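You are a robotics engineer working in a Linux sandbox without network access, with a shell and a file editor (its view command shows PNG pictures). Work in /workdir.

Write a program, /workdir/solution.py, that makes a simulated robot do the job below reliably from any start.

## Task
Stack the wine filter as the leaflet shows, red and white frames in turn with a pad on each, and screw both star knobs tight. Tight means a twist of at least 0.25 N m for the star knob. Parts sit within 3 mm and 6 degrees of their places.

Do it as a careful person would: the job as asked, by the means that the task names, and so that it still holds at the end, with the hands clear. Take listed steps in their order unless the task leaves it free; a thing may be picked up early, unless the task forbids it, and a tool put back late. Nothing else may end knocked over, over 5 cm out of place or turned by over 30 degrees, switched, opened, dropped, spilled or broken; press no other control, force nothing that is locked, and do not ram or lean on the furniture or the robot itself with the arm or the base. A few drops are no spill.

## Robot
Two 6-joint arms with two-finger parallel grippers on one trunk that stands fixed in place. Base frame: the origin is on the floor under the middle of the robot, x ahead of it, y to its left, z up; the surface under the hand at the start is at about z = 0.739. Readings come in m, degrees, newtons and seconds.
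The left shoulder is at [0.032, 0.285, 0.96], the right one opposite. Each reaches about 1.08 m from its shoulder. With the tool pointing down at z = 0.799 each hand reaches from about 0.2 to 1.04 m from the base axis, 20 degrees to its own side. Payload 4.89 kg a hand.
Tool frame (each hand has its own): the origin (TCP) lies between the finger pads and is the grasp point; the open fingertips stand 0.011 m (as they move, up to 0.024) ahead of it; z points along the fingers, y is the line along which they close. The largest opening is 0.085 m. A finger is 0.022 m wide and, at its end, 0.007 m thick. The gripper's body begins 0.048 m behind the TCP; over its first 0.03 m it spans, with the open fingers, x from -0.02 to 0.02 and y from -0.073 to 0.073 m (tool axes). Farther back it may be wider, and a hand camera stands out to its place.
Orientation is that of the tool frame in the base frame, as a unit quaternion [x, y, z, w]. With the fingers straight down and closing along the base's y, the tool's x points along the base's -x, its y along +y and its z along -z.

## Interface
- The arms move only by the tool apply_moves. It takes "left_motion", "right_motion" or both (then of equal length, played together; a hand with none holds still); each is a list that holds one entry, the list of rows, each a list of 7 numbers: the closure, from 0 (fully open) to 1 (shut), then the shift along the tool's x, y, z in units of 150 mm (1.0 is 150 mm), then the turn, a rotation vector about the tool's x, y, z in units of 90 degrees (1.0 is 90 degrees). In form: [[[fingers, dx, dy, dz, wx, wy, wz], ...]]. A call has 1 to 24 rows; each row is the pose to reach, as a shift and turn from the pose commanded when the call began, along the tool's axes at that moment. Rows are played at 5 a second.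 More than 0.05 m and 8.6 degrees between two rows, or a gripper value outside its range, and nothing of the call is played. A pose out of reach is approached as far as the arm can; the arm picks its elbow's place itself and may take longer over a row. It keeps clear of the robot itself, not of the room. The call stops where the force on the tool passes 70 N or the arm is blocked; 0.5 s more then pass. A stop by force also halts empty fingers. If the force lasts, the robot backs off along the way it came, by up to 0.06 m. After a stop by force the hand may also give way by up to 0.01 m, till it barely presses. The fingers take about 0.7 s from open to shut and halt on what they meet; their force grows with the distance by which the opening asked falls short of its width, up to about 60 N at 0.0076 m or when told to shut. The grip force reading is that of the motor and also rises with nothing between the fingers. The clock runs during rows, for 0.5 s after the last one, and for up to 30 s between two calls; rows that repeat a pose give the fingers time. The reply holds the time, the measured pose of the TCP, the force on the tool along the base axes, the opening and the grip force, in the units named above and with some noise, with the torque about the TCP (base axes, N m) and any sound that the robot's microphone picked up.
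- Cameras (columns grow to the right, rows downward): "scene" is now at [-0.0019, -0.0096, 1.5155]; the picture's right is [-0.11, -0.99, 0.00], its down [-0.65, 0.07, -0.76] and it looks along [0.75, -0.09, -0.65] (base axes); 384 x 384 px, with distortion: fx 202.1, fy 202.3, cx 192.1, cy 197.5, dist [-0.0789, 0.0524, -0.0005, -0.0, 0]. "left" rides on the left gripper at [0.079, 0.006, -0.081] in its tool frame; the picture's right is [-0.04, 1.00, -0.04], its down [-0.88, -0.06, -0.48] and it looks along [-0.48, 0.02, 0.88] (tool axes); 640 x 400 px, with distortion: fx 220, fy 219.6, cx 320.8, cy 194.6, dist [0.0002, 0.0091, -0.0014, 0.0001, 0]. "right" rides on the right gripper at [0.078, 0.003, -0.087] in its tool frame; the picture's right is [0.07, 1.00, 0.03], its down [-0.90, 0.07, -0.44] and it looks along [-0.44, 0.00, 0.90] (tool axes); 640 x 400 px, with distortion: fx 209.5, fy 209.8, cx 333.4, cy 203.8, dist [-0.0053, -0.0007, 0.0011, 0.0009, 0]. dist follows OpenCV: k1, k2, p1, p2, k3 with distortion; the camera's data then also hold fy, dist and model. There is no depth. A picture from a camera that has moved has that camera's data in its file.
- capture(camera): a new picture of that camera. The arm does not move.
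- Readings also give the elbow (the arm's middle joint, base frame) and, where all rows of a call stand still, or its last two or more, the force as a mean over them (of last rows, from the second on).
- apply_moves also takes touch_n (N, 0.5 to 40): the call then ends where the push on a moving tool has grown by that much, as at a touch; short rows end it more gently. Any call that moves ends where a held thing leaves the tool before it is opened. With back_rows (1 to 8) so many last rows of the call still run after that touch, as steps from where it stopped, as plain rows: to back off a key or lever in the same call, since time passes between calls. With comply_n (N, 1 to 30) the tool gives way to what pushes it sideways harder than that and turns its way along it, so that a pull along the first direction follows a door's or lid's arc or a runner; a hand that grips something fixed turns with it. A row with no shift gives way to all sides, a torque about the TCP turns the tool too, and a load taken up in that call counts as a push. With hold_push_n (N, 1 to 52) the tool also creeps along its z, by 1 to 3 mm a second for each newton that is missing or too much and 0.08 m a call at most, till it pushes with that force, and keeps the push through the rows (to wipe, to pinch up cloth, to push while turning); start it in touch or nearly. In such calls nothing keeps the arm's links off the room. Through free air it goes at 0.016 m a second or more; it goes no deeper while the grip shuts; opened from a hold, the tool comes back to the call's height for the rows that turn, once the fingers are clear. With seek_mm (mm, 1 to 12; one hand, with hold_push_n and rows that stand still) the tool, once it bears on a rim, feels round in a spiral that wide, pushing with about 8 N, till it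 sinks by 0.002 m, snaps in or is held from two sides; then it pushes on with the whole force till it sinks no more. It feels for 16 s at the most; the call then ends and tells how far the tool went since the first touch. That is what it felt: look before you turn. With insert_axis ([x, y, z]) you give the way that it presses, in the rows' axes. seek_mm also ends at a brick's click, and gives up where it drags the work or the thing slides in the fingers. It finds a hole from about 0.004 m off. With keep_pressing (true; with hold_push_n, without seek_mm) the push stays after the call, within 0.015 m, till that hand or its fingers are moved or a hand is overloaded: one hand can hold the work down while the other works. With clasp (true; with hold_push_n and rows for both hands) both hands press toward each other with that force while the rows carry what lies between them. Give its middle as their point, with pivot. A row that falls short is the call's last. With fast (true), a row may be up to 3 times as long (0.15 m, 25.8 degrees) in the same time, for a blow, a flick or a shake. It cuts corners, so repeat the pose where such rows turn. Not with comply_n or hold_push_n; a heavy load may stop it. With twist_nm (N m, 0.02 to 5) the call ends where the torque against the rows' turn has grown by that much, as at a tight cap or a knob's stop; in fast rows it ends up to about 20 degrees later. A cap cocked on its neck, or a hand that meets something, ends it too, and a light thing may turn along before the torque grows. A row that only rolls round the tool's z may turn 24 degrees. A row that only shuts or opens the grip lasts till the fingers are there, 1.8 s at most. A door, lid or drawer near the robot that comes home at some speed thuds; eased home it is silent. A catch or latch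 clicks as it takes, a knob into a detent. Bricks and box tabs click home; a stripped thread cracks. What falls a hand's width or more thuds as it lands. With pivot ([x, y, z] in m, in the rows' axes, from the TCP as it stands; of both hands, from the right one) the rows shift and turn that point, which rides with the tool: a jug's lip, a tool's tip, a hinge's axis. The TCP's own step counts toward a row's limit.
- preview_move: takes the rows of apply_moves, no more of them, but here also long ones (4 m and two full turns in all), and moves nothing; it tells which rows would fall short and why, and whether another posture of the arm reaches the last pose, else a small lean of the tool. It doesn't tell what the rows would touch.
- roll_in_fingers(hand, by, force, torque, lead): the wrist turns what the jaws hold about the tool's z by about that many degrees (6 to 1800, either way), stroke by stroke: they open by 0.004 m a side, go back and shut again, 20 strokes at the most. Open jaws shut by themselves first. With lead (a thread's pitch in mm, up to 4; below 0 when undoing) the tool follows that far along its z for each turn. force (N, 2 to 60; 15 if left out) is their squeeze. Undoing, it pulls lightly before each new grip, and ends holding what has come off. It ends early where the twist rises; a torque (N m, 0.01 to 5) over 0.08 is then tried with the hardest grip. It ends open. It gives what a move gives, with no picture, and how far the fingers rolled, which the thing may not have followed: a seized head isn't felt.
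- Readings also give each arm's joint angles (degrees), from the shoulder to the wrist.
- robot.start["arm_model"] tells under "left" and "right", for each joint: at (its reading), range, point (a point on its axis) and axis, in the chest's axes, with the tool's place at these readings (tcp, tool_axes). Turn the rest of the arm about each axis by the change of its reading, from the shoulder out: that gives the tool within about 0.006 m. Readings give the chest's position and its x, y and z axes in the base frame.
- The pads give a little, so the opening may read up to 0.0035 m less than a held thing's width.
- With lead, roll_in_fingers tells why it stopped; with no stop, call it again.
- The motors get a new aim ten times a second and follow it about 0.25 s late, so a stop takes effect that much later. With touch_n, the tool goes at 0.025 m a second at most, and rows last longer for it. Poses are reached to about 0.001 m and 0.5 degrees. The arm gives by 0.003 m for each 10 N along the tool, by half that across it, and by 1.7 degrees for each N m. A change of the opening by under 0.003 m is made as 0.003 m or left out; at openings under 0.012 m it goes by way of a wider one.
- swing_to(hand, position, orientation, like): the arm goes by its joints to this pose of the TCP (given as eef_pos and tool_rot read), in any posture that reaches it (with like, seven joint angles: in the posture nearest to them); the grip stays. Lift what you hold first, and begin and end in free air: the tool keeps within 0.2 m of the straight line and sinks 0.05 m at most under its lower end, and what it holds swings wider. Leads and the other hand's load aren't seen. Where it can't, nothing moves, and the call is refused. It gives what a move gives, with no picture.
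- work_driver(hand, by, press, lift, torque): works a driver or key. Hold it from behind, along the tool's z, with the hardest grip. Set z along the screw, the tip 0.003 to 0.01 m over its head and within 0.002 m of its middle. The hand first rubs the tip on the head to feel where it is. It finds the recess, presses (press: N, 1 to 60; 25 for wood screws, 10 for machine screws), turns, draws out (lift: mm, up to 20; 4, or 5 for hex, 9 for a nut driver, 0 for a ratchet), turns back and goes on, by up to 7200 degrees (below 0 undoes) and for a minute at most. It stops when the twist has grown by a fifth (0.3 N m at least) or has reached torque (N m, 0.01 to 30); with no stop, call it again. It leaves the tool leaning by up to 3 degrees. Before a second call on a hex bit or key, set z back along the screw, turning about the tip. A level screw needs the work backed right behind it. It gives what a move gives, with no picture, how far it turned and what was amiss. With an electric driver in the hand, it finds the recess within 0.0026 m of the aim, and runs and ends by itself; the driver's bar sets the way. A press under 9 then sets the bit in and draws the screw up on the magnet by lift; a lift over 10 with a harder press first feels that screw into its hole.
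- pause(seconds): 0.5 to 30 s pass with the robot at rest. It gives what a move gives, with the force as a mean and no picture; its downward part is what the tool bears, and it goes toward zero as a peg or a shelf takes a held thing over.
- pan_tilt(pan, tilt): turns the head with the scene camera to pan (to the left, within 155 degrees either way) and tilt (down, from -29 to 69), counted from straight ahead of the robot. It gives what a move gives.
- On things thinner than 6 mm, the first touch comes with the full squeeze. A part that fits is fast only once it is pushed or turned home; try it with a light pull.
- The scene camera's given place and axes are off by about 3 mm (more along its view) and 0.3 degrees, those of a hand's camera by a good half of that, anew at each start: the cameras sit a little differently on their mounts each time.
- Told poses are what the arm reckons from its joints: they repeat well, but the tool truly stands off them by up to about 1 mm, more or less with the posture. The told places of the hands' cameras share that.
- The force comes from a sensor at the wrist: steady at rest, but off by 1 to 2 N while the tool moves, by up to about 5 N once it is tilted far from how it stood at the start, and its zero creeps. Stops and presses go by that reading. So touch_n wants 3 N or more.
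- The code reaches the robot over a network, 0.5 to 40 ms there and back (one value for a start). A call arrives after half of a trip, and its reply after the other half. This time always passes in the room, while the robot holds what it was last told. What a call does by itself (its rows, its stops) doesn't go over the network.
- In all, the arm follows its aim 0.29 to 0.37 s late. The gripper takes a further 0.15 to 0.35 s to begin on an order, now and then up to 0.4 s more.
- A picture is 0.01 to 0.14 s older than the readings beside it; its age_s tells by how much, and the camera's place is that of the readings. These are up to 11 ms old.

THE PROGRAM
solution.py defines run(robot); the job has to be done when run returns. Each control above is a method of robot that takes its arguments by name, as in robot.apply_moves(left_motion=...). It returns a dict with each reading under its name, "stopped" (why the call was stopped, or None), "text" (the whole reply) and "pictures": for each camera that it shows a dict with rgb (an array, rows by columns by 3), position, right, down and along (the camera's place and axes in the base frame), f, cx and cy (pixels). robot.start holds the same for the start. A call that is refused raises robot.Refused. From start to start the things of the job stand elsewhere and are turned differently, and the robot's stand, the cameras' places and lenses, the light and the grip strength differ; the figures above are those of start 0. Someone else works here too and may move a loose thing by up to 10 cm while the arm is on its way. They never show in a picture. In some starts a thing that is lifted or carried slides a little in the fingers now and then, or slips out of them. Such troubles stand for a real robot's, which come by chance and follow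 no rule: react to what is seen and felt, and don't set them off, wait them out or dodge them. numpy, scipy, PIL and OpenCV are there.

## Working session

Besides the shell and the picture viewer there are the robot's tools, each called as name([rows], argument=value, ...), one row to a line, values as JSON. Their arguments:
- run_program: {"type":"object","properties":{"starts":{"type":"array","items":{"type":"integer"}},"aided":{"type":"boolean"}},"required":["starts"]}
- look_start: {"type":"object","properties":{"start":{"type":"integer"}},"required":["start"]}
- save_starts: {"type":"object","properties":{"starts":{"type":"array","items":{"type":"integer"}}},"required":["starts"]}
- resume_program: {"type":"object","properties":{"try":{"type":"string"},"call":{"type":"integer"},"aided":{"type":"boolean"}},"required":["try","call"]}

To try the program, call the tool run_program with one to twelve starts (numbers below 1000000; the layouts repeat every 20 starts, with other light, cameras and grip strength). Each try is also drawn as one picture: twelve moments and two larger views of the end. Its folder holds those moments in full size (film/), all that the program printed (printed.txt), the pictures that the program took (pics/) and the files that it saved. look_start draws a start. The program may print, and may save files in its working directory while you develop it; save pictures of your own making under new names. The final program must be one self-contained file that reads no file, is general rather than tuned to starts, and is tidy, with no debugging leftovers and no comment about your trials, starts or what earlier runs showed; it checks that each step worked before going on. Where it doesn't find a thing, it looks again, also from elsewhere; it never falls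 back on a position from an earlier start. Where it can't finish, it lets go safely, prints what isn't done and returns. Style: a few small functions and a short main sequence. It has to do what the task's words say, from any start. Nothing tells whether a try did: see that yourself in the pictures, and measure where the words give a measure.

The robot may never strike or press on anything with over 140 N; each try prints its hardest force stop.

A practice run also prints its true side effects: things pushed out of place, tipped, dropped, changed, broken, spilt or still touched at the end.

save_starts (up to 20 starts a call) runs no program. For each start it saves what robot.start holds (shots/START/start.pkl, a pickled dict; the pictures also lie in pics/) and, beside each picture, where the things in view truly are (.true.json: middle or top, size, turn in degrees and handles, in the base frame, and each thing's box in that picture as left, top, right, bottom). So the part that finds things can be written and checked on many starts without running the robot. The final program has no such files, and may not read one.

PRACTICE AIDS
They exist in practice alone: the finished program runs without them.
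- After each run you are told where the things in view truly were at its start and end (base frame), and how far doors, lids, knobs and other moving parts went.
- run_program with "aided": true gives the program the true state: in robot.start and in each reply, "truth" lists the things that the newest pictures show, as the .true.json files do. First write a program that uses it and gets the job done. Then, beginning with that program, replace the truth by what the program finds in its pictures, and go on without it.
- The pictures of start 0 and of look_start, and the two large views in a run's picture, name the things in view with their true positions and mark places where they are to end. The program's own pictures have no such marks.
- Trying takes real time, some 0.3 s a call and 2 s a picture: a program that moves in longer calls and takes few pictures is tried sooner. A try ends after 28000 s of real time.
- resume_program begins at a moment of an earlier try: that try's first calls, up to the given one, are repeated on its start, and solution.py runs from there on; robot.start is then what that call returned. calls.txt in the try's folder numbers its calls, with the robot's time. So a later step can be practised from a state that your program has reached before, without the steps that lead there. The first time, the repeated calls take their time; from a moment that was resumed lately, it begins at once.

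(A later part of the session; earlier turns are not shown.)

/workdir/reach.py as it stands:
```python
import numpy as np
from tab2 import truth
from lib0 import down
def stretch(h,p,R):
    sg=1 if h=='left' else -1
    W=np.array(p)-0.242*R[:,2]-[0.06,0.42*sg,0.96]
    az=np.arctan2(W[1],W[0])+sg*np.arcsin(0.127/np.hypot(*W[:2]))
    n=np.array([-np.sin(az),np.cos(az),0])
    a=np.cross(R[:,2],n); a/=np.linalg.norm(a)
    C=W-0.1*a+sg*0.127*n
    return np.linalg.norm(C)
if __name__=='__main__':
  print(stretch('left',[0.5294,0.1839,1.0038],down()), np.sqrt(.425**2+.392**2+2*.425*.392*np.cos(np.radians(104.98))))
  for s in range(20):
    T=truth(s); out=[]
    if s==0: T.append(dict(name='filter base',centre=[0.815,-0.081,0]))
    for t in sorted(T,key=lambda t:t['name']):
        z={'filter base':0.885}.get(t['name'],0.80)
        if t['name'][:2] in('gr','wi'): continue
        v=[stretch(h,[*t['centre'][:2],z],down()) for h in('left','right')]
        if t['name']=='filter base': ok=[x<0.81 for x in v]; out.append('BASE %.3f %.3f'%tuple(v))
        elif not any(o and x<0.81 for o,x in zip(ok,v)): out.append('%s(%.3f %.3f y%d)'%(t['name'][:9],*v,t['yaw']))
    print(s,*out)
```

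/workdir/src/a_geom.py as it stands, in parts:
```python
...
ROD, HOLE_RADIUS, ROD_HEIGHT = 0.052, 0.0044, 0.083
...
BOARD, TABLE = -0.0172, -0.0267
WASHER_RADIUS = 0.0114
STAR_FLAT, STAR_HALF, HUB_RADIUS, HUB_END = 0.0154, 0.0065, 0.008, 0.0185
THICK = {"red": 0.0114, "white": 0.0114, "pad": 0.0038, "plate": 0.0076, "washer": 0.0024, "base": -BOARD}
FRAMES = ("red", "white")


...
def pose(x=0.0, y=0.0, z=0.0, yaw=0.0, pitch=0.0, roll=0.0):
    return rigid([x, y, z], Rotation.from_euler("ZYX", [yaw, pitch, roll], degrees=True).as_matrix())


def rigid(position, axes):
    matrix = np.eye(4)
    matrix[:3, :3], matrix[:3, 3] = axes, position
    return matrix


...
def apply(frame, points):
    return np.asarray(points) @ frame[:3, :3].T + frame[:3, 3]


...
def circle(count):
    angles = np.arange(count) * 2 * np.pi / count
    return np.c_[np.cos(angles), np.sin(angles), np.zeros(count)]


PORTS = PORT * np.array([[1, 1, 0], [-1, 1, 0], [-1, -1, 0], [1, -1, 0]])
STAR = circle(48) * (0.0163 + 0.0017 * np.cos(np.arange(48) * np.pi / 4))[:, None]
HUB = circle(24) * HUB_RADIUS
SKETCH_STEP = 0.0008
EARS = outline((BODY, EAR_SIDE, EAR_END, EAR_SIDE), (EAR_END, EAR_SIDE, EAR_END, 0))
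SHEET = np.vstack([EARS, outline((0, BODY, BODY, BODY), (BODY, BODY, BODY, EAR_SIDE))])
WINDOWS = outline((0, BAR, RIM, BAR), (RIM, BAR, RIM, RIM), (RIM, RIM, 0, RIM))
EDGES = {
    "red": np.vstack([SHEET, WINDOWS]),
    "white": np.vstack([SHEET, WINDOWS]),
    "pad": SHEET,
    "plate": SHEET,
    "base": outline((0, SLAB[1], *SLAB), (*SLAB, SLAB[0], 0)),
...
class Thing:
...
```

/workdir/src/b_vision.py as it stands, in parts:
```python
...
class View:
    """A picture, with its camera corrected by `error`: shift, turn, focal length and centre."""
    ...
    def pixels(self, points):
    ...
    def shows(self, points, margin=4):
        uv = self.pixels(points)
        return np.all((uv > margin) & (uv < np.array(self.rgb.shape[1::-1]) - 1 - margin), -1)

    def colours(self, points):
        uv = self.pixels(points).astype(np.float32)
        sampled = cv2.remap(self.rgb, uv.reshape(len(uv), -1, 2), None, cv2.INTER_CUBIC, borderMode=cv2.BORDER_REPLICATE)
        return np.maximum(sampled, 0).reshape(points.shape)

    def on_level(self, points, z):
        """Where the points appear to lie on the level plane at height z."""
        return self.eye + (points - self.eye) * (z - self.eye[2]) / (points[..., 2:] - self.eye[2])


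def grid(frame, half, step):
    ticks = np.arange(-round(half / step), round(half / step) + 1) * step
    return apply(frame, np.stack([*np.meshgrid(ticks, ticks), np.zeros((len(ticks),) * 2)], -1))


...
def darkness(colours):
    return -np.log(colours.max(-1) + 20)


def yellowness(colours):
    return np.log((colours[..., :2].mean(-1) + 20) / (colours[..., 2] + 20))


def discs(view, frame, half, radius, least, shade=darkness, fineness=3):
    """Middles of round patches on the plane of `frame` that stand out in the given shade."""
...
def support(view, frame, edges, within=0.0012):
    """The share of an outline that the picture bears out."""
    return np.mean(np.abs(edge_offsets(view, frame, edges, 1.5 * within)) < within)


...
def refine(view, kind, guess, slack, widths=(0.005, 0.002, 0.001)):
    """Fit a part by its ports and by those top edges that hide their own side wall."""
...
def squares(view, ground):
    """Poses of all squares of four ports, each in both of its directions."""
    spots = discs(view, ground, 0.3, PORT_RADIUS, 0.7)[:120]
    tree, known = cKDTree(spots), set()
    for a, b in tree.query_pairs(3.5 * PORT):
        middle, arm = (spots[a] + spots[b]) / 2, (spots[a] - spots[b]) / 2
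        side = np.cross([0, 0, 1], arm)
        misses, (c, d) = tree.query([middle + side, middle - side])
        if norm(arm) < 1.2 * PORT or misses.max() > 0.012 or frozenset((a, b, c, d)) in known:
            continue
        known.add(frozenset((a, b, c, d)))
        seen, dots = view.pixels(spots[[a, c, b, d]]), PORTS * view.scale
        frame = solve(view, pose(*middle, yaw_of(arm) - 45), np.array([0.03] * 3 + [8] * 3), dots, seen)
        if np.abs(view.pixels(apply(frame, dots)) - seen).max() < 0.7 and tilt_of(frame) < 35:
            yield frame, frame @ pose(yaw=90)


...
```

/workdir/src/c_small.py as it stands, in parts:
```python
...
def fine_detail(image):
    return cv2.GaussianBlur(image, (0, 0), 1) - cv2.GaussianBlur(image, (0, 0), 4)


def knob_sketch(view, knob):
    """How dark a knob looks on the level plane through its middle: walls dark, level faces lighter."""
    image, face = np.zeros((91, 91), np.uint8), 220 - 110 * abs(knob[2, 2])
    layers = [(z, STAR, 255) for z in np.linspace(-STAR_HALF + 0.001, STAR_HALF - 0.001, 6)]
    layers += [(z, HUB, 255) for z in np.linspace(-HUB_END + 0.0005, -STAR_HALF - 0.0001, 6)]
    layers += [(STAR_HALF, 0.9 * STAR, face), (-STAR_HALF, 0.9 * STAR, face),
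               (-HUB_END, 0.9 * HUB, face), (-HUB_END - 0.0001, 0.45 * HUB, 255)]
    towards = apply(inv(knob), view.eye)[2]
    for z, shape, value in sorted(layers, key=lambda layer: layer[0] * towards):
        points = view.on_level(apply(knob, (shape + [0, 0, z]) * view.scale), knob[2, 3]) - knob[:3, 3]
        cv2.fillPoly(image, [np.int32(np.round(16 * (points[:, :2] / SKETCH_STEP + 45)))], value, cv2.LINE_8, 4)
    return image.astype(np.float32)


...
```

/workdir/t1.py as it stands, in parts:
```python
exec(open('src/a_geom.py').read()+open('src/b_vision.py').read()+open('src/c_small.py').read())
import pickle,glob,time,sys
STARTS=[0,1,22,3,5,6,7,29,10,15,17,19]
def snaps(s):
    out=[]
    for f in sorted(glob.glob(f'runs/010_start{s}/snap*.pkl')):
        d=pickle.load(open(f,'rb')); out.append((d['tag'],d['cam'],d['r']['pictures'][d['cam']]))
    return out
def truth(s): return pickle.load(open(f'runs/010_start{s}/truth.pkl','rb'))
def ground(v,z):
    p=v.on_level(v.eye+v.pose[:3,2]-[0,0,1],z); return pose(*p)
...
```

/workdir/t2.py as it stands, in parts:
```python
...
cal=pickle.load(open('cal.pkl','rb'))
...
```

View /workdir/m.png

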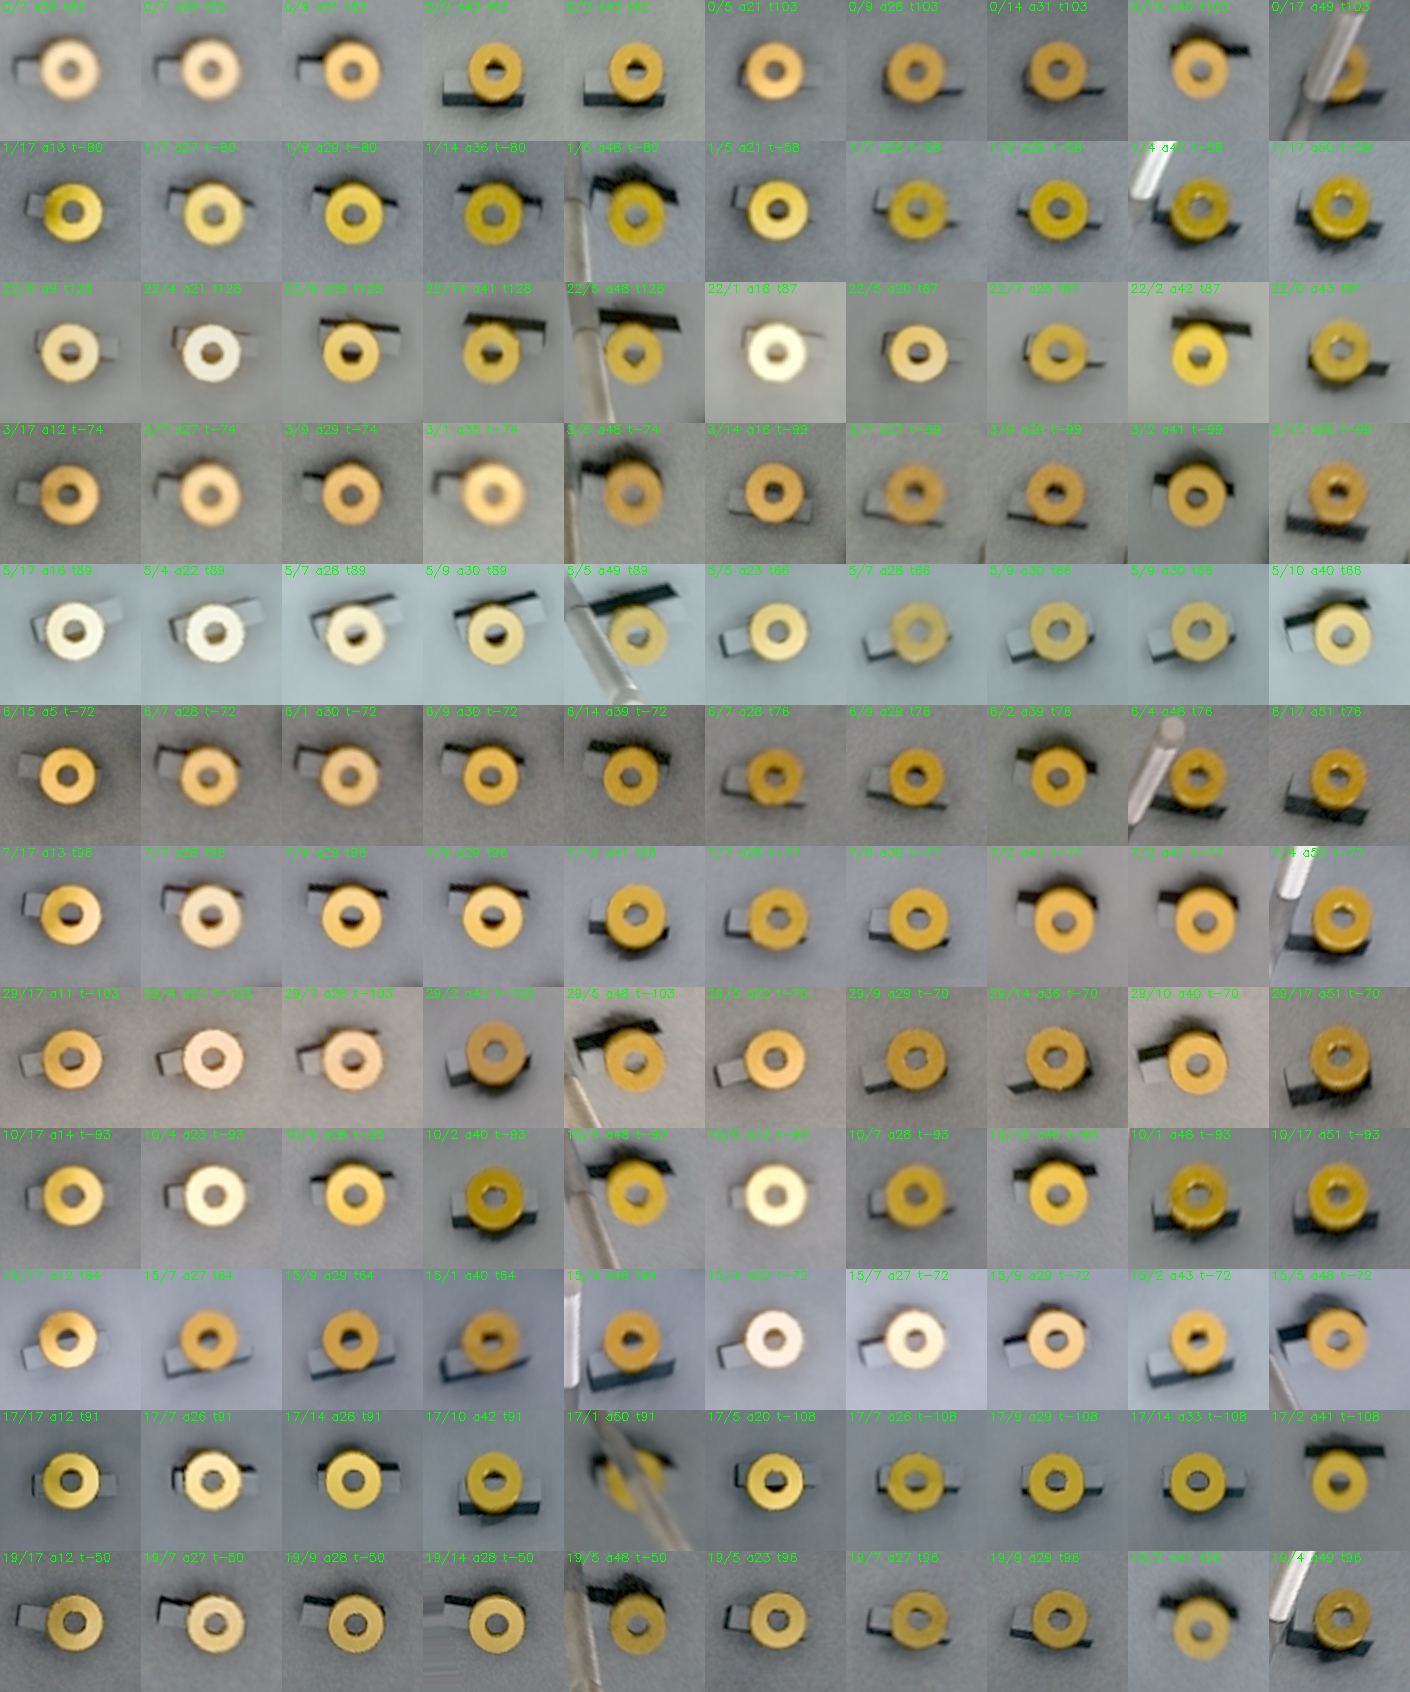

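```bash
cd /workdir; python3 - <<'EOF'
import cv2,numpy as np
ims=[cv2.resize((255*(cv2.imread(f'runs/009_start2/pics/{n}_left.png')[60:260,220:420]/255)**0.5).astype(np.uint8),None,fx=2.5,fy=2.5,interpolation=cv2.INTER_CUBIC) for n in('048','052','061','072','079','089')]
cv2.imwrite('m.png',np.vstack([np.hstack(ims[:3]),np.hstack(ims[3:])]))
EOF
sed -n 28,60p runs/009_start2/printed.txt | cut -c1-420
```

```text
  fit [0, 1, 2, 3, 5] [-1.4 -0.4 -0.6] [ 0.5  0.1 -0.3] [-0. -0.  1.  0. -1.  0.  0. -0.  1.  0.]
   shut [0.5193, 0.0001, 0.7783] F [-0.1, 0.0, 0.9] T [0.0, -0.02, 0.01] w 0.0308 44.5 []
   err [-0.3  0.3 -0.4] [0.   0.   0.06]
STOP stopped in row 11 (left hand): the force on the tool changed by as muc
   on [0.6322, 0.068, 0.8832] F [0.2, -0.3, 0.5] T [0.04, -0.02, 0.01] w 0.0308 45.0 []
bottom at 0.07820000000000005
126.0 None ['fingers rolled: 720.0', 'strokes: 6']
    [0.6308, 0.0678, 0.8814] F [0.0, -0.2, 0.4] T [0.02, 0.0, -0.01] w 0.0452 0.1 [('fingers rolled', 720.0), ('strokes', 6)]
[{'name': 'star knob', 'centre': [0.632, 0.068, 0.859], 'size': [0.036, 0.031, 0.025], 'yaw': -58.0, 'tilt': 0, 'foot_top_z': [0.847, 0.872]}]
183.6 None ['fingers rolled: 720.0', 'strokes: 6']
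    [0.631, 0.0679, 0.8799] F [0.0, 0.6, 0.2] T [-0.1, 0.0, -0.01] w 0.0452 0.0 [('fingers rolled', 720.0), ('strokes', 6)]
[{'name': 'star knob', 'centre': [0.631, 0.068, 0.857], 'size': [0.036, 0.031, 0.025], 'yaw': -59.0, 'tilt': 0, 'foot_top_z': [0.844, 0.869]}]
240.7 None ['fingers rolled: 720.0', 'strokes: 6']
    [0.6311, 0.0681, 0.8781] F [-0.2, 0.3, 0.4] T [-0.07, -0.02, -0.01] w 0.0452 0.2 [('fingers rolled', 720.0), ('strokes', 6)]
[{'name': 'star knob', 'centre': [0.631, 0.068, 0.854], 'size': [0.036, 0.031, 0.025], 'yaw': -58.0, 'tilt': 0, 'foot_top_z': [0.842, 0.867]}]
   shut [0.4675, -0.0885, 0.7704] F [0.9, 2.6, 1.0] T [-0.34, 0.18, -0.17] w 0.0308 50.3 []
STOP stopped in row 22 (left hand): the force on the tool changed by as muc
   set [0.4402, 0.0293, 0.7704] F [0.5, 2.7, -1.7] T [0.16, 0.1, 0.12] w 0.0308 50.1 []
[46.8, 52.2, 0.0, 77.7, 78.0, 126.5, -24.9] [0.4402     0.04978557 0.76215   ]
[{'name': 'star knob', 'centre': [0.631, 0.068, 0.854], 'size': [0.036, 0.031, 0.025], 'yaw': -58.0, 'tilt': 0, 'foot_top_z': [0.842, 0.867]}, {'name': 'star knob', 'centre': [0.449, 0.044, 0.759], 'size': [0.036, 0.031, 0.025], 'yaw': 0.0, 'tilt': 90, 'foot_top_z': [0.736, 0.782]}]
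```

View /workdir/m.png

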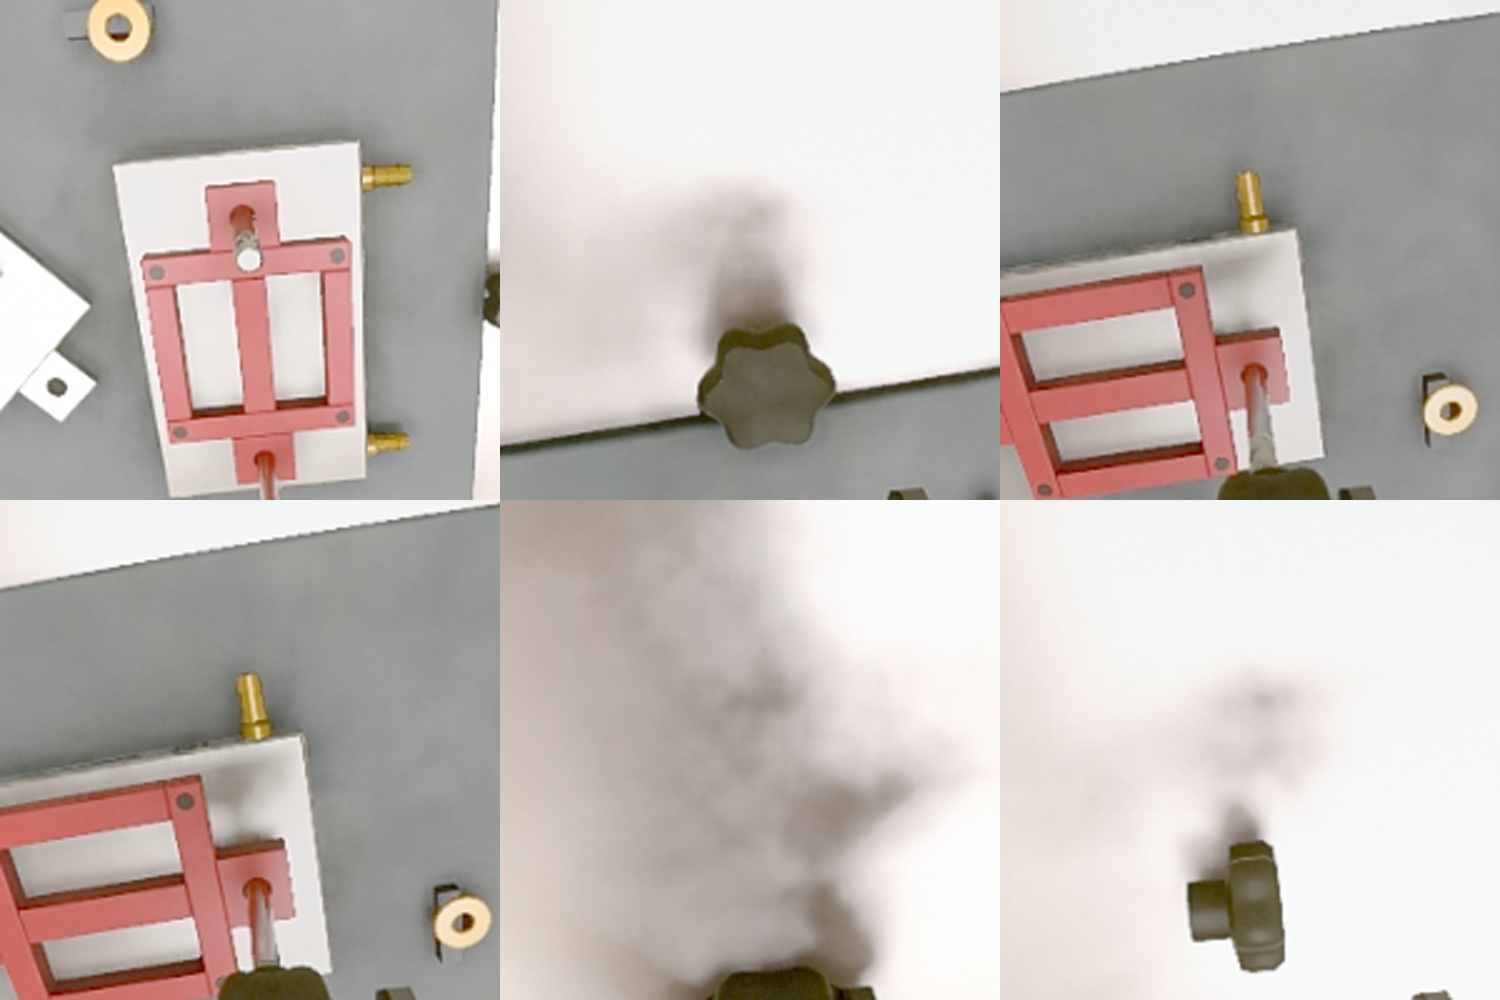

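```bash
cd /workdir; sed -i 's/(0.0163 + 0.0017 \* np.cos/(0.0163 - 0.0017 * np.cos/' src/a_geom.py
cat > t6.py <<'EOF'
from t2 import *
def fit3(views, place, heights, P):
    patch = grid(pose(*place), 0.07, SKETCH_STEP)
    images = [P[0](view.colours(patch)) for view in views]
    spots = np.vstack([grid(pose(*place) @ pose(z=z), 0.02, SKETCH_STEP) for z in heights])
    lookups = [np.float32((view.on_level(spots, place[2]) - patch[0, 0])[..., :2] / SKETCH_STEP - 45) for view in views]
    def match(knob):
        score = np.mean([cv2.remap(cv2.matchTemplate(image, P[1](knob_sketch(view, knob)), cv2.TM_CCOEFF_NORMED),
                                   lookup, None, cv2.INTER_LINEAR) for view, image, lookup in zip(views, images, lookups)], 0)
        return score.max(), rigid(spots.reshape(-1, 3)[score.argmax()], knob[:3, :3])
    return [max((match(pose(*place, yaw, roll=roll)) for yaw in range(0, 360 if roll == 90 else 60, 12)),key=first) for roll in (0,90,180)]
def grad(im,k,s=1.0):
    g=np.dstack(np.gradient(cv2.GaussianBlur(im,(0,0),s))); return np.float32(g/np.sqrt((g**2).sum(-1,keepdims=True)+k*k))
def gradn(im,k,s=1.0):
    g=np.dstack(np.gradient(cv2.GaussianBlur(im,(0,0),s))); m=cv2.GaussianBlur((g**2).sum(-1),(0,0),3)[...,None]; return np.float32(g/np.sqrt(m+k*k))
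VAR={'log':(lambda c:fine_detail(darkness(c)),fine_detail),
 'inv':(lambda c:fine_detail(1/(c.max(-1)+30)),fine_detail),
 'invg':(lambda c:grad(100/(c.max(-1)+30),10),lambda t:grad(t,1e4)),
 'invg2':(lambda c:grad(100/(c.max(-1)+30),0.08),lambda t:grad(t,30)),
 'gradn':(lambda c:gradn(darkness(c),0.04),lambda t:gradn(t,20)),
 'invgn':(lambda c:gradn(100/(c.max(-1)+30),0.05),lambda t:gradn(t,20)),
}
cases=[]
for s in STARTS:
    base,sc,err=cal[s]; V=[View(p,err[h],sc) for tag,h,p in snaps(s) if tag!='leaflet']
    K=[(np.array(t['centre']),t['tilt']) for t in truth(s) if t['name']=='star knob']+[(apply(base,[-0.03,-0.055,-0.01]),-1)]
    for c,tilt in K:
        vs=[v for v in V if 25<v.pixels(c)[0]<615 and 25<v.pixels(c)[1]<190]; rng=np.random.default_rng(0)
        for k in range(4 if tilt>0 else 1): cases.append((s,tilt,c,[vs[i] for i in rng.permutation(len(vs))[:3]],base[2,3],sc))
for name,P in VAR.items():
    out={}
    for s,tilt,c,vs,z,sc in cases:
        r=fit3(vs,np.r_[c[:2]+0.005,z-0.003],np.arange(-0.022,0.02,0.002),P); k=round(tilt/90); a=[x[0] for x in r]
        e=(apply(r[k][1],[0,0,-0.006*sc])-c)*1000
        out.setdefault(k if tilt>=0 else -1,[]).append([a[k] if tilt>=0 else max(a),a[k]-max(a[:k]+a[k+1:]),norm(e[:2]),e[2]])
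    print(name)
    for k,a in sorted(out.items()): print('   ',k,*['%.2f..%.2f'%(lo,hi) for lo,hi in zip(np.min(a,0),np.max(a,0))])
EOF
python3 t6.py
```

```text
log
    -1 0.24..0.31 -0.09..-0.03 10.84..18.12 -5.22..1.20
    0 0.38..0.71 0.03..0.20 0.28..4.81 -2.53..4.35
    1 0.55..0.60 0.33..0.37 0.31..1.09 -1.30..0.70
    2 0.21..0.28 -0.12..-0.03 0.28..2.06 -2.39..5.61
inv
    -1 0.23..0.31 -0.09..-0.03 10.84..18.12 -9.05..1.20
    0 0.40..0.75 0.03..0.27 0.28..4.81 -1.83..4.35
    1 0.50..0.55 0.26..0.33 0.25..1.28 -1.30..0.70
    2 0.24..0.27 -0.03..0.01 0.28..3.01 -2.39..7.61
invg
    -1 0.23..0.32 -0.11..-0.04 10.84..18.12 -5.26..1.20
    0 0.39..0.72 0.03..0.23 0.28..4.81 -1.83..4.35
    1 0.50..0.54 0.23..0.30 0.25..1.09 -1.30..0.70
    2 0.27..0.31 -0.04..-0.01 0.28..3.01 -2.39..7.61
invg2
    -1 0.22..0.31 -0.11..-0.04 11.49..25.19 -9.11..16.74
    0 0.37..0.67 0.00..0.15 0.28..4.81 -4.76..2.17
    1 0.49..0.53 0.20..0.32 0.31..1.09 -1.30..-1.30
    2 0.33..0.39 -0.04..0.02 0.28..1.17 -2.39..-2.39
gradn
    -1 0.21..0.28 -0.11..-0.05 10.84..25.96 -6.95..14.74
    0 0.32..0.61 -0.02..0.15 0.28..1.90 -2.53..2.17
    1 0.48..0.53 0.22..0.30 0.31..1.09 -1.30..-1.30
    2 0.34..0.38 -0.04..-0.01 0.28..1.52 -2.39..-0.39
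invgn
    -1 0.21..0.29 -0.11..-0.04 10.84..17.59 -6.99..1.00
    0 0.33..0.65 -0.00..0.18 0.28..1.90 -2.53..4.17
    1 0.46..0.51 0.19..0.29 0.31..1.09 -1.30..0.70
    2 0.32..0.35 -0.03..0.00 0.28..1.52 -2.39..-0.39
```

```bash
cd /workdir; cat > t7.py <<'EOF'
from t2 import *
rows=[]
for s,j,ids in((1,0,(1,12,16,8,0)),(1,1,(16,12,15,8,3)),(29,0,(15,12,1,0,16))):
    base,sc,err=cal[s]; S=snaps(s); t=[t for t in truth(s) if t['name']=='star knob'][j]
    k=pose(*t['centre'],t['yaw'],roll=t['tilt'])@pose(z=0.006*sc); a=[];b=[]
    for i in ids:
        v=View(S[i][2],err[S[i][1]],sc)
        a.append(255*(v.colours(grid(pose(*k[:3,3]),0.036,0.0008)).max(-1)/255).clip(0,1)**0.6); b.append(255-knob_sketch(v,k))
    rows+=[np.hstack(a),np.hstack(b)]
cv2.imwrite('m.png',cv2.resize(np.vstack(rows).astype(np.uint8),None,fx=2,fy=2))
EOF
python3 t7.py
```

```text
(no output)
```

View /workdir/m.png

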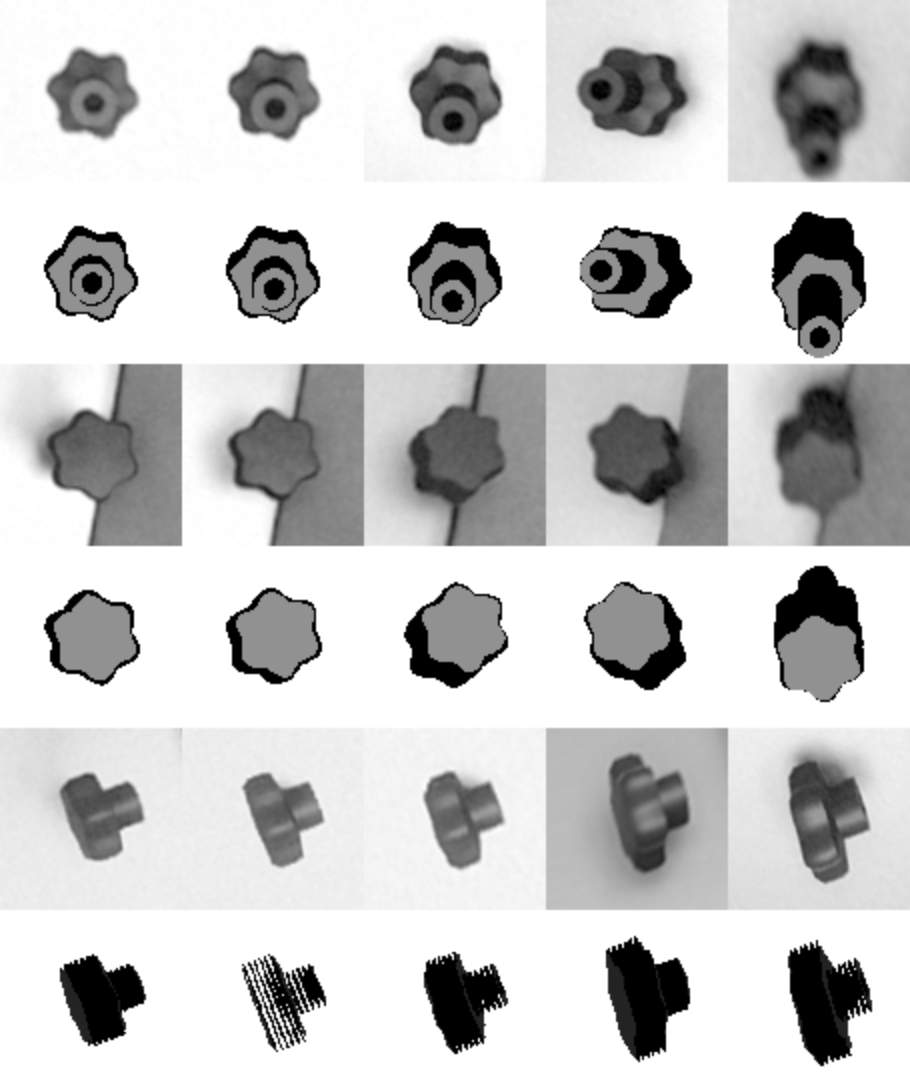

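```bash
cd /workdir; python3 - <<'EOF'
s=open('src/c_small.py').read()
a=s.index("    image, face = np.zeros"); b=s.index("    towards = apply")
s=s[:a]+'''    image, face = np.zeros((91, 91), np.uint8), 240 - 90 * abs(knob[2, 2])
    layers = [(z, STAR, 255) for z in np.linspace(-0.002, STAR_HALF - 0.0015, 10)]
    layers += [(z, STAR * (1.1 + 80 * z), face) for z in np.linspace(-STAR_HALF, -0.0025, 6)]
    layers += [(z, HUB, 255) for z in np.linspace(-HUB_END + 0.0005, -STAR_HALF - 0.0005, 15)]
    layers += [(STAR_HALF - 0.0007, 0.92 * STAR, face), (-HUB_END, HUB, face), (-HUB_END - 0.0001, 0.45 * HUB, 255)]
'''+s[b:]
open('src/c_small.py','w').write(s)
EOF
sed -i 's/(0.0163 - 0.0017 \* np.cos/(0.0157 - 0.0017 * np.cos/' src/a_geom.py; python3 t6.py; python3 t7.py
```

```text
log
    -1 0.25..0.32 -0.12..-0.04 10.75..18.67 -7.29..1.20
    0 0.36..0.69 0.01..0.11 0.28..4.81 -4.16..0.48
    1 0.47..0.65 0.24..0.38 0.31..1.05 -1.30..0.70
    2 0.48..0.53 0.07..0.11 0.28..1.41 1.61..3.61
inv
    -1 0.25..0.32 -0.10..-0.02 11.88..18.67 -9.05..1.20
    0 0.42..0.70 0.02..0.12 0.28..5.83 -4.19..4.35
    1 0.45..0.59 0.22..0.34 0.31..1.05 -1.30..0.70
    2 0.41..0.45 0.08..0.11 0.28..1.41 1.61..5.61
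invg
    -1 0.24..0.32 -0.12..-0.04 11.88..18.67 -9.05..1.20
    0 0.43..0.67 -0.00..0.12 0.28..5.83 -4.19..4.35
    1 0.45..0.60 0.18..0.30 0.31..1.05 -1.30..0.70
    2 0.39..0.44 0.06..0.08 0.28..1.41 3.61..3.61
invg2
    -1 0.25..0.29 -0.11..-0.06 11.35..19.40 -9.26..-0.80
    0 0.40..0.64 0.04..0.14 0.28..5.83 -4.16..4.35
    1 0.45..0.57 0.21..0.31 0.31..1.09 -1.30..0.70
    2 0.47..0.52 0.10..0.12 0.28..0.28 1.61..1.61
gradn
    -1 0.23..0.29 -0.12..-0.06 10.75..18.28 -7.26..-2.80
    0 0.38..0.61 0.03..0.15 0.28..1.72 -4.16..1.60
    1 0.45..0.57 0.18..0.29 0.31..1.09 -1.30..0.70
    2 0.49..0.52 0.10..0.13 0.28..0.63 1.61..3.61
invgn
    -1 0.25..0.29 -0.13..-0.06 11.26..18.28 -9.29..-2.80
    0 0.40..0.61 0.03..0.15 0.28..5.40 -4.16..1.60
    1 0.44..0.56 0.19..0.29 0.31..1.05 -1.30..0.70
    2 0.45..0.49 0.10..0.12 0.28..0.63 1.61..3.61
```

View /workdir/m.png

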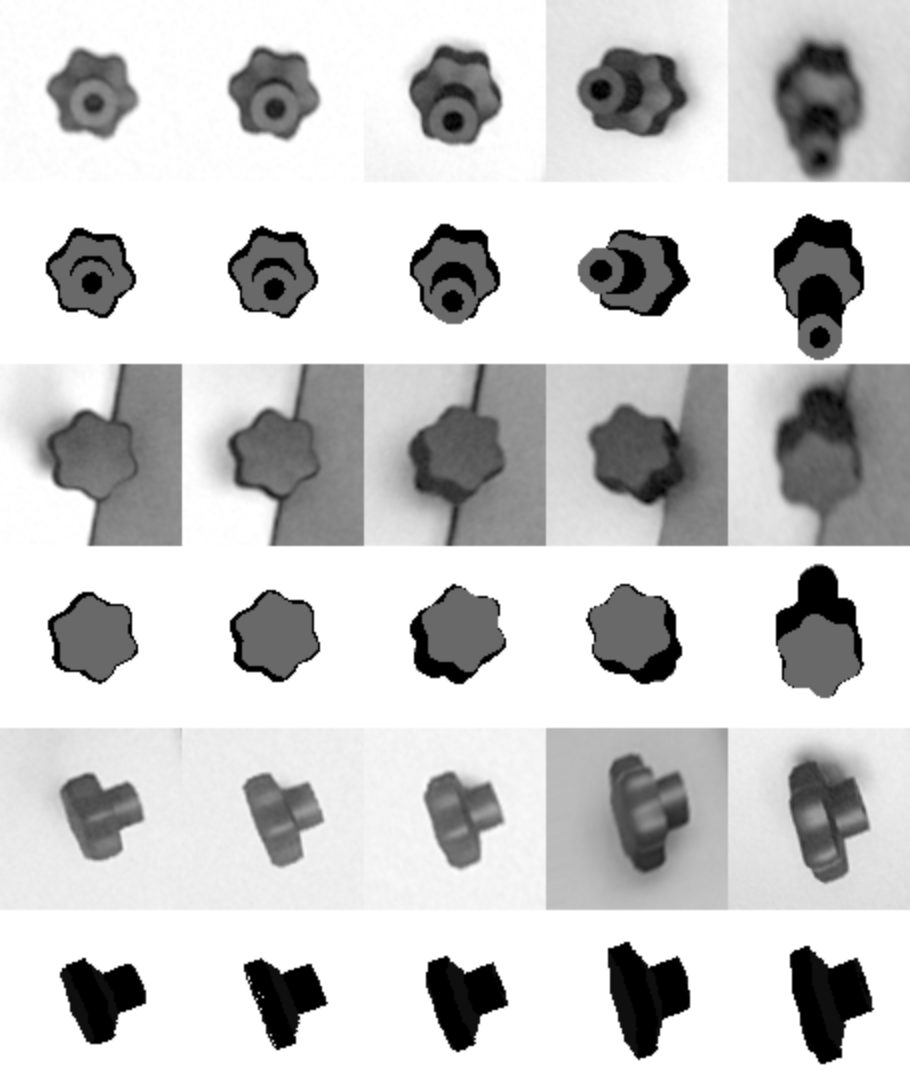

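```bash
cd /workdir
python3 reach.py; grep -h "shut" runs/00[678]*/printed.txt | cut -c1-130
```

```text
0.4996613995592351 0.4981594574437031
0 BASE 0.814 0.737 filter pa(0.820 0.932 y150) pressure (0.896 0.859 y104) red filte(0.574 0.852 y-114) red filte(0.833 1.051 y4) washer(0.790 0.829 y63)
1 BASE 0.676 0.856 filter pa(0.882 0.883 y-149) white fil(0.818 0.617 y16) white fil(1.004 0.900 y165)
2 BASE 0.609 0.627
3 BASE 0.625 0.819 filter pa(0.828 0.823 y12) white fil(1.007 0.882 y-77)
4 BASE 0.757 0.683
5 BASE 0.839 0.674 filter pa(0.881 0.893 y162) red filte(0.703 0.879 y-173) red filte(0.954 1.021 y-171) star knob(0.799 0.934 y-141)
6 BASE 0.584 0.764 white fil(0.955 0.843 y-8)
7 BASE 0.616 0.743
8 BASE 0.693 0.579
9 BASE 0.812 0.644 filter pa(0.850 0.859 y-33) red filte(0.609 0.850 y94) red filte(0.857 0.964 y-25)
10 BASE 0.628 0.612
11 BASE 0.709 0.753 pressure (0.818 0.833 y-84)
12 BASE 0.673 0.690
13 BASE 0.613 0.719
14 BASE 0.596 0.662
15 BASE 0.851 0.613 filter pa(0.870 0.815 y147) red filte(0.721 0.824 y-171) red filte(0.906 0.927 y-7)
16 BASE 0.837 0.704 filter pa(0.844 0.901 y162) red filte(0.568 0.815 y-63) red filte(0.814 1.021 y91)
17 BASE 0.702 0.725 pressure (0.814 0.813 y-99)
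18 BASE 0.683 0.674
19 BASE 0.705 0.741 pressure (0.860 0.854 y75) white fil(1.063 0.823 y148)
   shut [0.7578, 0.3731, 0.7794] F [0.2, 0.1, 0.6] T [-0.02, 0.05, 0.03] w 0.0132 48.2 []
   shut [0.6298, 0.2126, 0.7837] F [0.6, 0.7, 3.8] T [-0.04, 0.13, 0.0] w 0.0265 31.0 []
   shut [0.5676, -0.3931, 0.7753] F [-0.1, 0.0, 1.0] T [0.0, -0.01, 0.01] w 0.0132 52.4 []
   shut [0.6679, -0.197, 0.7836] F [-0.2, 0.6, -0.1] T [-0.1, -0.04, -0.01] w 0.0265 31.3 []
   shut [0.4832, 0.3789, 0.7758] F [0.4, 0.3, 0.4] T [-0.05, 0.04, 0.0] w 0.0132 53.3 []
   shut [0.7786, 0.2434, 0.7837] F [0.5, 1.0, 2.6] T [-0.13, 0.13, 0.0] w 0.0267 30.9 []
   shut [0.7802, -0.3675, 0.7794] F [0.1, 1.5, 7.3] T [-0.14, 0.04, -0.02] w 0.0071 0.0 []
   shut [0.8154, -0.1571, 0.7826] F [-0.4, 0.3, -0.1] T [-0.08, -0.05, -0.01] w 0.0265 81.8 []
   shut [0.7639, 0.007, 0.7871] F [0.1, 0.5, -0.3] T [-0.08, -0.08, -0.01] w 0.0112 81.7 []
   shut [0.7602, -0.4301, 0.7793] F [-0.4, 1.0, 15.0] T [0.11, -0.09, -0.02] w 0.0 72.1 []
   shut [0.8154, -0.1575, 0.7835] F [-0.3, 0.4, 0.4] T [-0.1, -0.01, 0.01] w 0.0265 79.7 []
   shut [0.7641, 0.0075, 0.787] F [-1.0, 0.9, -0.2] T [-0.15, -0.13, 0.0] w 0.0112 81.3 []
   shut [0.6876, -0.1017, 0.7814] F [-0.4, 0.9, -0.2] T [-0.16, -0.05, 0.0] w 0.0224 20.5 []
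   shut [0.6634, 0.1498, 0.7806] F [-0.4, 0.7, 0.1] T [-0.12, -0.07, 0.0] w 0.022 20.9 []
```

```bash
cd /workdir; cat > src/c_small.py <<'EOF'


def find_washers(view, ground):
    """Washers, as if they lay at the height of `ground`."""
    things = []
    for spot in discs(view, ground, FIELD, WASHER_RADIUS, 0.55, brassiness, 6)[:12]:
        frame = refine(view, "washer", rigid(spot, ground[:3, :3]), [0.005, 0.005, 0, 0, 0, 0], (0.003, 0.001))
        if support(view, frame, EDGES["washer"]) > 0.7 and is_brass(view, frame):
            things.append(Thing("washer", frame))
    return things


def is_brass(view, frame):
    inside, outside = (brassiness(view.colours(apply(frame, radius * circle(36)))) for radius in (0.008, 0.0155))
    return np.median(inside) > np.percentile(outside, 85) + 0.12


def contours(image, faint):
    """The slopes of an image, evened out so that strong and weak edges count alike."""
    slopes = np.dstack(np.gradient(cv2.GaussianBlur(image, (0, 0), 1)))
    strength = cv2.GaussianBlur(np.sum(slopes ** 2, -1), (0, 0), 3)
    return np.float32(slopes / np.sqrt(strength + faint ** 2)[..., None])


def knob_sketch(view, knob):
    """How dark a knob looks on the level plane through its middle: walls dark, level faces lighter."""
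    image, face = np.zeros((91, 91), np.uint8), 240 - 90 * abs(knob[2, 2])
    layers = [(z, STAR, 255) for z in np.linspace(-0.002, STAR_HALF - 0.0015, 10)]
    layers += [(z, STAR * (1.1 + 80 * z), face) for z in np.linspace(-STAR_HALF, -0.0025, 6)]
    layers += [(z, HUB, 255) for z in np.linspace(-HUB_END + 0.0005, -STAR_HALF - 0.0005, 15)]
    layers += [(STAR_HALF - 0.0007, 0.92 * STAR, face), (-HUB_END, HUB, face), (-HUB_END - 0.0001, 0.45 * HUB, 255)]
    towards = apply(inv(knob), view.eye)[2]
    for z, shape, value in sorted(layers, key=lambda layer: layer[0] * towards):
        points = view.on_level(apply(knob, (shape + [0, 0, z]) * view.scale), knob[2, 3]) - knob[:3, 3]
        cv2.fillPoly(image, [np.int32(np.round(16 * (points[:, :2] / SKETCH_STEP + 45)))], value, shift=4)
    return image.astype(np.float32)


def fit_knob(views, place, floors):
    """Score and pose of the best knob near a place: upright, on its side or upside down on one of the floors."""
    patch = grid(pose(*place), 0.07, SKETCH_STEP)
    images = [contours(darkness(view.colours(patch)), 0.04) for view in views]

    def match(yaw, roll):
        knob = pose(*place, yaw, roll=roll)
        heights = np.add(floors, KNOB_HEIGHT[roll] * views[0].scale)
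        spots = np.vstack([grid(pose(*place[:2], z), 0.02, SKETCH_STEP) for z in heights])
        score = 0
        for view, image in zip(views, images):
            fits = cv2.matchTemplate(image, contours(knob_sketch(view, knob), 20), cv2.TM_CCOEFF_NORMED)
            lookup = (view.on_level(spots, place[2]) - patch[0, 0])[..., :2] / SKETCH_STEP - 45
            score += cv2.remap(fits, np.float32(lookup), None, cv2.INTER_LINEAR) / len(views)
        return score.max(), yaw, roll, pose(*spots.reshape(-1, 3)[score.argmax()], yaw, roll=roll)

    trials = [(yaw, roll) for roll in KNOB_HEIGHT for yaw in range(0, 360 if roll == 90 else 60, 12)]
    _, yaw, roll, _ = max(itertools.starmap(match, trials), key=first)
    score, _, _, knob = max((match(yaw + change, roll) for change in range(-8, 9, 2)), key=first)
    return score, knob


def find_knobs(view, ground, floors):
    things = []
    for spot in discs(view, ground @ pose(z=0.006), FIELD, 0.019, 0.45, fineness=6)[:16]:
        shade = darkness(view.colours(grid(pose(*spot), 0.035, 0.002)))
        clear_of_fingers = view.pixels(spot)[1] < view.centre[1]
        if clear_of_fingers and np.percentile(shade, 98) > np.median(shade) + 0.25:
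            score, knob = fit_knob([view], spot, floors)
            if score > KNOB_SCORE:
                things.append(Thing("knob", knob))
    return things


def first_colour(view, sheet):
    """The leaflet draws each new frame in strong colour. Red comes first if its top row has that on the left."""
    points = grid(sheet, 0.27, 0.002)
    colours, height = view.colours(points), points[..., 2] - sheet[2, 3]
    red = ndimage.binary_opening(colours[..., 0] > 1.8 * colours[..., 1] + 15) & view.shows(points)
    early, finished = (np.nonzero(red & (low < height) & (height < high))[1] for low, high in ((0.17, 0.28), (0.03, 0.08)))
    if min(len(early), len(finished)) < 10:
        return None
    return "red" if np.median(early) < np.median(finished) else "white"
EOF
python3 - <<'EOF'
s=open('/workdir/src/a_geom.py').read()
s=s.replace("SKETCH_STEP = 0.0008\n","")
s=s.replace('''FRAMES = ("red", "white")
''','''KNOB_HEIGHT = {0: HUB_END, 90: STAR_FLAT, 180: STAR_HALF}
FRAMES = ("red", "white")

# Half the side of the square searched in a picture; the grid and the least score for matching a knob.
FIELD, SKETCH_STEP, KNOB_SCORE = 0.26, 0.0008, 0.34
''')
s=s.replace('''EDGES = {
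    "red": np.vstack([SHEET, WINDOWS]),
    "white": np.vstack([SHEET, WINDOWS]),
    "pad": SHEET,
    "plate": SHEET,''','''HOLES = np.vstack([np.stack([HOLE_RADIUS * circle(16) + [x, 0, 0], -circle(16)], 1) for x in (ROD, -ROD)])
EDGES = {
    "red": np.vstack([SHEET, HOLES, WINDOWS]),
    "white": np.vstack([SHEET, HOLES, WINDOWS]),
    "pad": np.vstack([SHEET, HOLES]),
    "plate": np.vstack([SHEET, HOLES]),''')
open('/workdir/src/a_geom.py','w').write(s)
s=open('/workdir/src/b_vision.py').read()
s=s.replace("ground, 0.3,","ground, FIELD,")
s=s.replace('''def yellowness(colours):
    return np.log((colours[..., :2].mean(-1) + 20) / (colours[..., 2] + 20))''','''def brassiness(colours):
    return 1.5 * np.log(colours[..., :2].mean(-1) + 20) - np.log(colours[..., 2] + 20)''')
open('/workdir/src/b_vision.py','w').write(s)
EOF
cat > t5.py <<'EOF'
from t2 import *
for s in STARTS:
    base,sc,err=cal[s]; K=[t for t in truth(s) if t['name']=='star knob']; W=[t for t in truth(s) if t['name']=='washer']
    hk=[[],[]]; hw=[[],[]]; bad=[]; badw=[]; t0=time.time(); V=[]; fl=base[2,3]+sc*np.array([TABLE,BOARD]); vis=[0,0]
    for i,(tag,h,p) in enumerate(snaps(s)):
        v=View(p,err[h],sc)
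        if tag=='leaflet': fc=first_colour(v,base@pose(y=0.2,z=TABLE,roll=63)); continue
        g=ground(v,base[2,3]-0.0075); V.append(v)
        for j,t in enumerate(K): c=np.array(t['centre']); vis[j]+=int(25<v.pixels(c)[0]<615 and 25<v.pixels(c)[1]<190 and np.abs(apply(inv(g),c)).max()<FIELD)
        for th in find_knobs(v,g,fl):
            d=[norm((t['centre']-th.pose[:3,3])[:2]) for t in K]; j=int(np.argmin(d)); rel=apply(inv(base),th.pose[:3,3])
            if d[j]<0.025: hk[j].append(i)
            elif rel[1]<0.19: bad.append((i,np.round(rel[:2],2).tolist()))
        for th in find_washers(v,g):
            d=[norm((t['centre']-th.pose[:3,3])[:2]) for t in W]; j=int(np.argmin(d)); rel=apply(inv(base),th.pose[:3,3])
            if d[j]<0.025: hw[j].append(d[j]*1000)
            elif rel[1]<0.19: badw.append((i,np.round(rel[:2],2).tolist()))
    print(s,fc,'%.2fs'%((time.time()-t0)/17),'knob',[len(set(h)) for h in hk],'of',vis,'bad',bad,'washer',[(len(h),round(float(max(h+[0])),1)) for h in hw],badw)
EOF
python3 t5.py
```

```text
0 None 0.78s knob [9, 6] of [8, 6] bad [(17, [0.03, -0.05])] washer [(11, 2.1), (6, 1.4)] []
1 None 1.01s knob [7, 7] of [6, 5] bad [] washer [(11, 1.5), (8, 1.2)] []
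22 None 0.63s knob [5, 5] of [5, 4] bad [(1, [-0.03, -0.05]), (5, [-0.02, -0.05])] washer [(13, 2.1), (10, 1.2)] []
3 None 0.72s knob [7, 7] of [5, 5] bad [] washer [(10, 1.5), (9, 1.7)] []
5 white 0.58s knob [2, 7] of [2, 4] bad [(7, [-0.06, -0.05]), (15, [-0.2, -0.11])] washer [(12, 2.1), (7, 1.6)] []
6 red 0.58s knob [5, 7] of [3, 7] bad [(3, [0.37, -0.1]), (5, [-0.01, -0.05])] washer [(12, 1.8), (13, 1.7)] []
7 None 0.74s knob [5, 6] of [8, 5] bad [] washer [(13, 2.6), (10, 3.1)] []
29 None 0.79s knob [7, 7] of [6, 3] bad [] washer [(11, 2.6), (12, 4.6)] []
10 None 0.73s knob [5, 4] of [5, 4] bad [(1, [0.02, -0.06]), (4, [0.02, -0.06])] washer [(11, 2.5), (11, 3.1)] []
15 red 0.56s knob [6, 5] of [5, 5] bad [(0, [-0.36, -0.11])] washer [(9, 1.3), (8, 0.8)] []
17 red 0.68s knob [6, 7] of [6, 7] bad [(3, [0.36, -0.05])] washer [(12, 1.2), (12, 2.1)] []
19 red 0.51s knob [5, 6] of [4, 5] bad [] washer [(12, 1.6), (10, 2.4)] []
```

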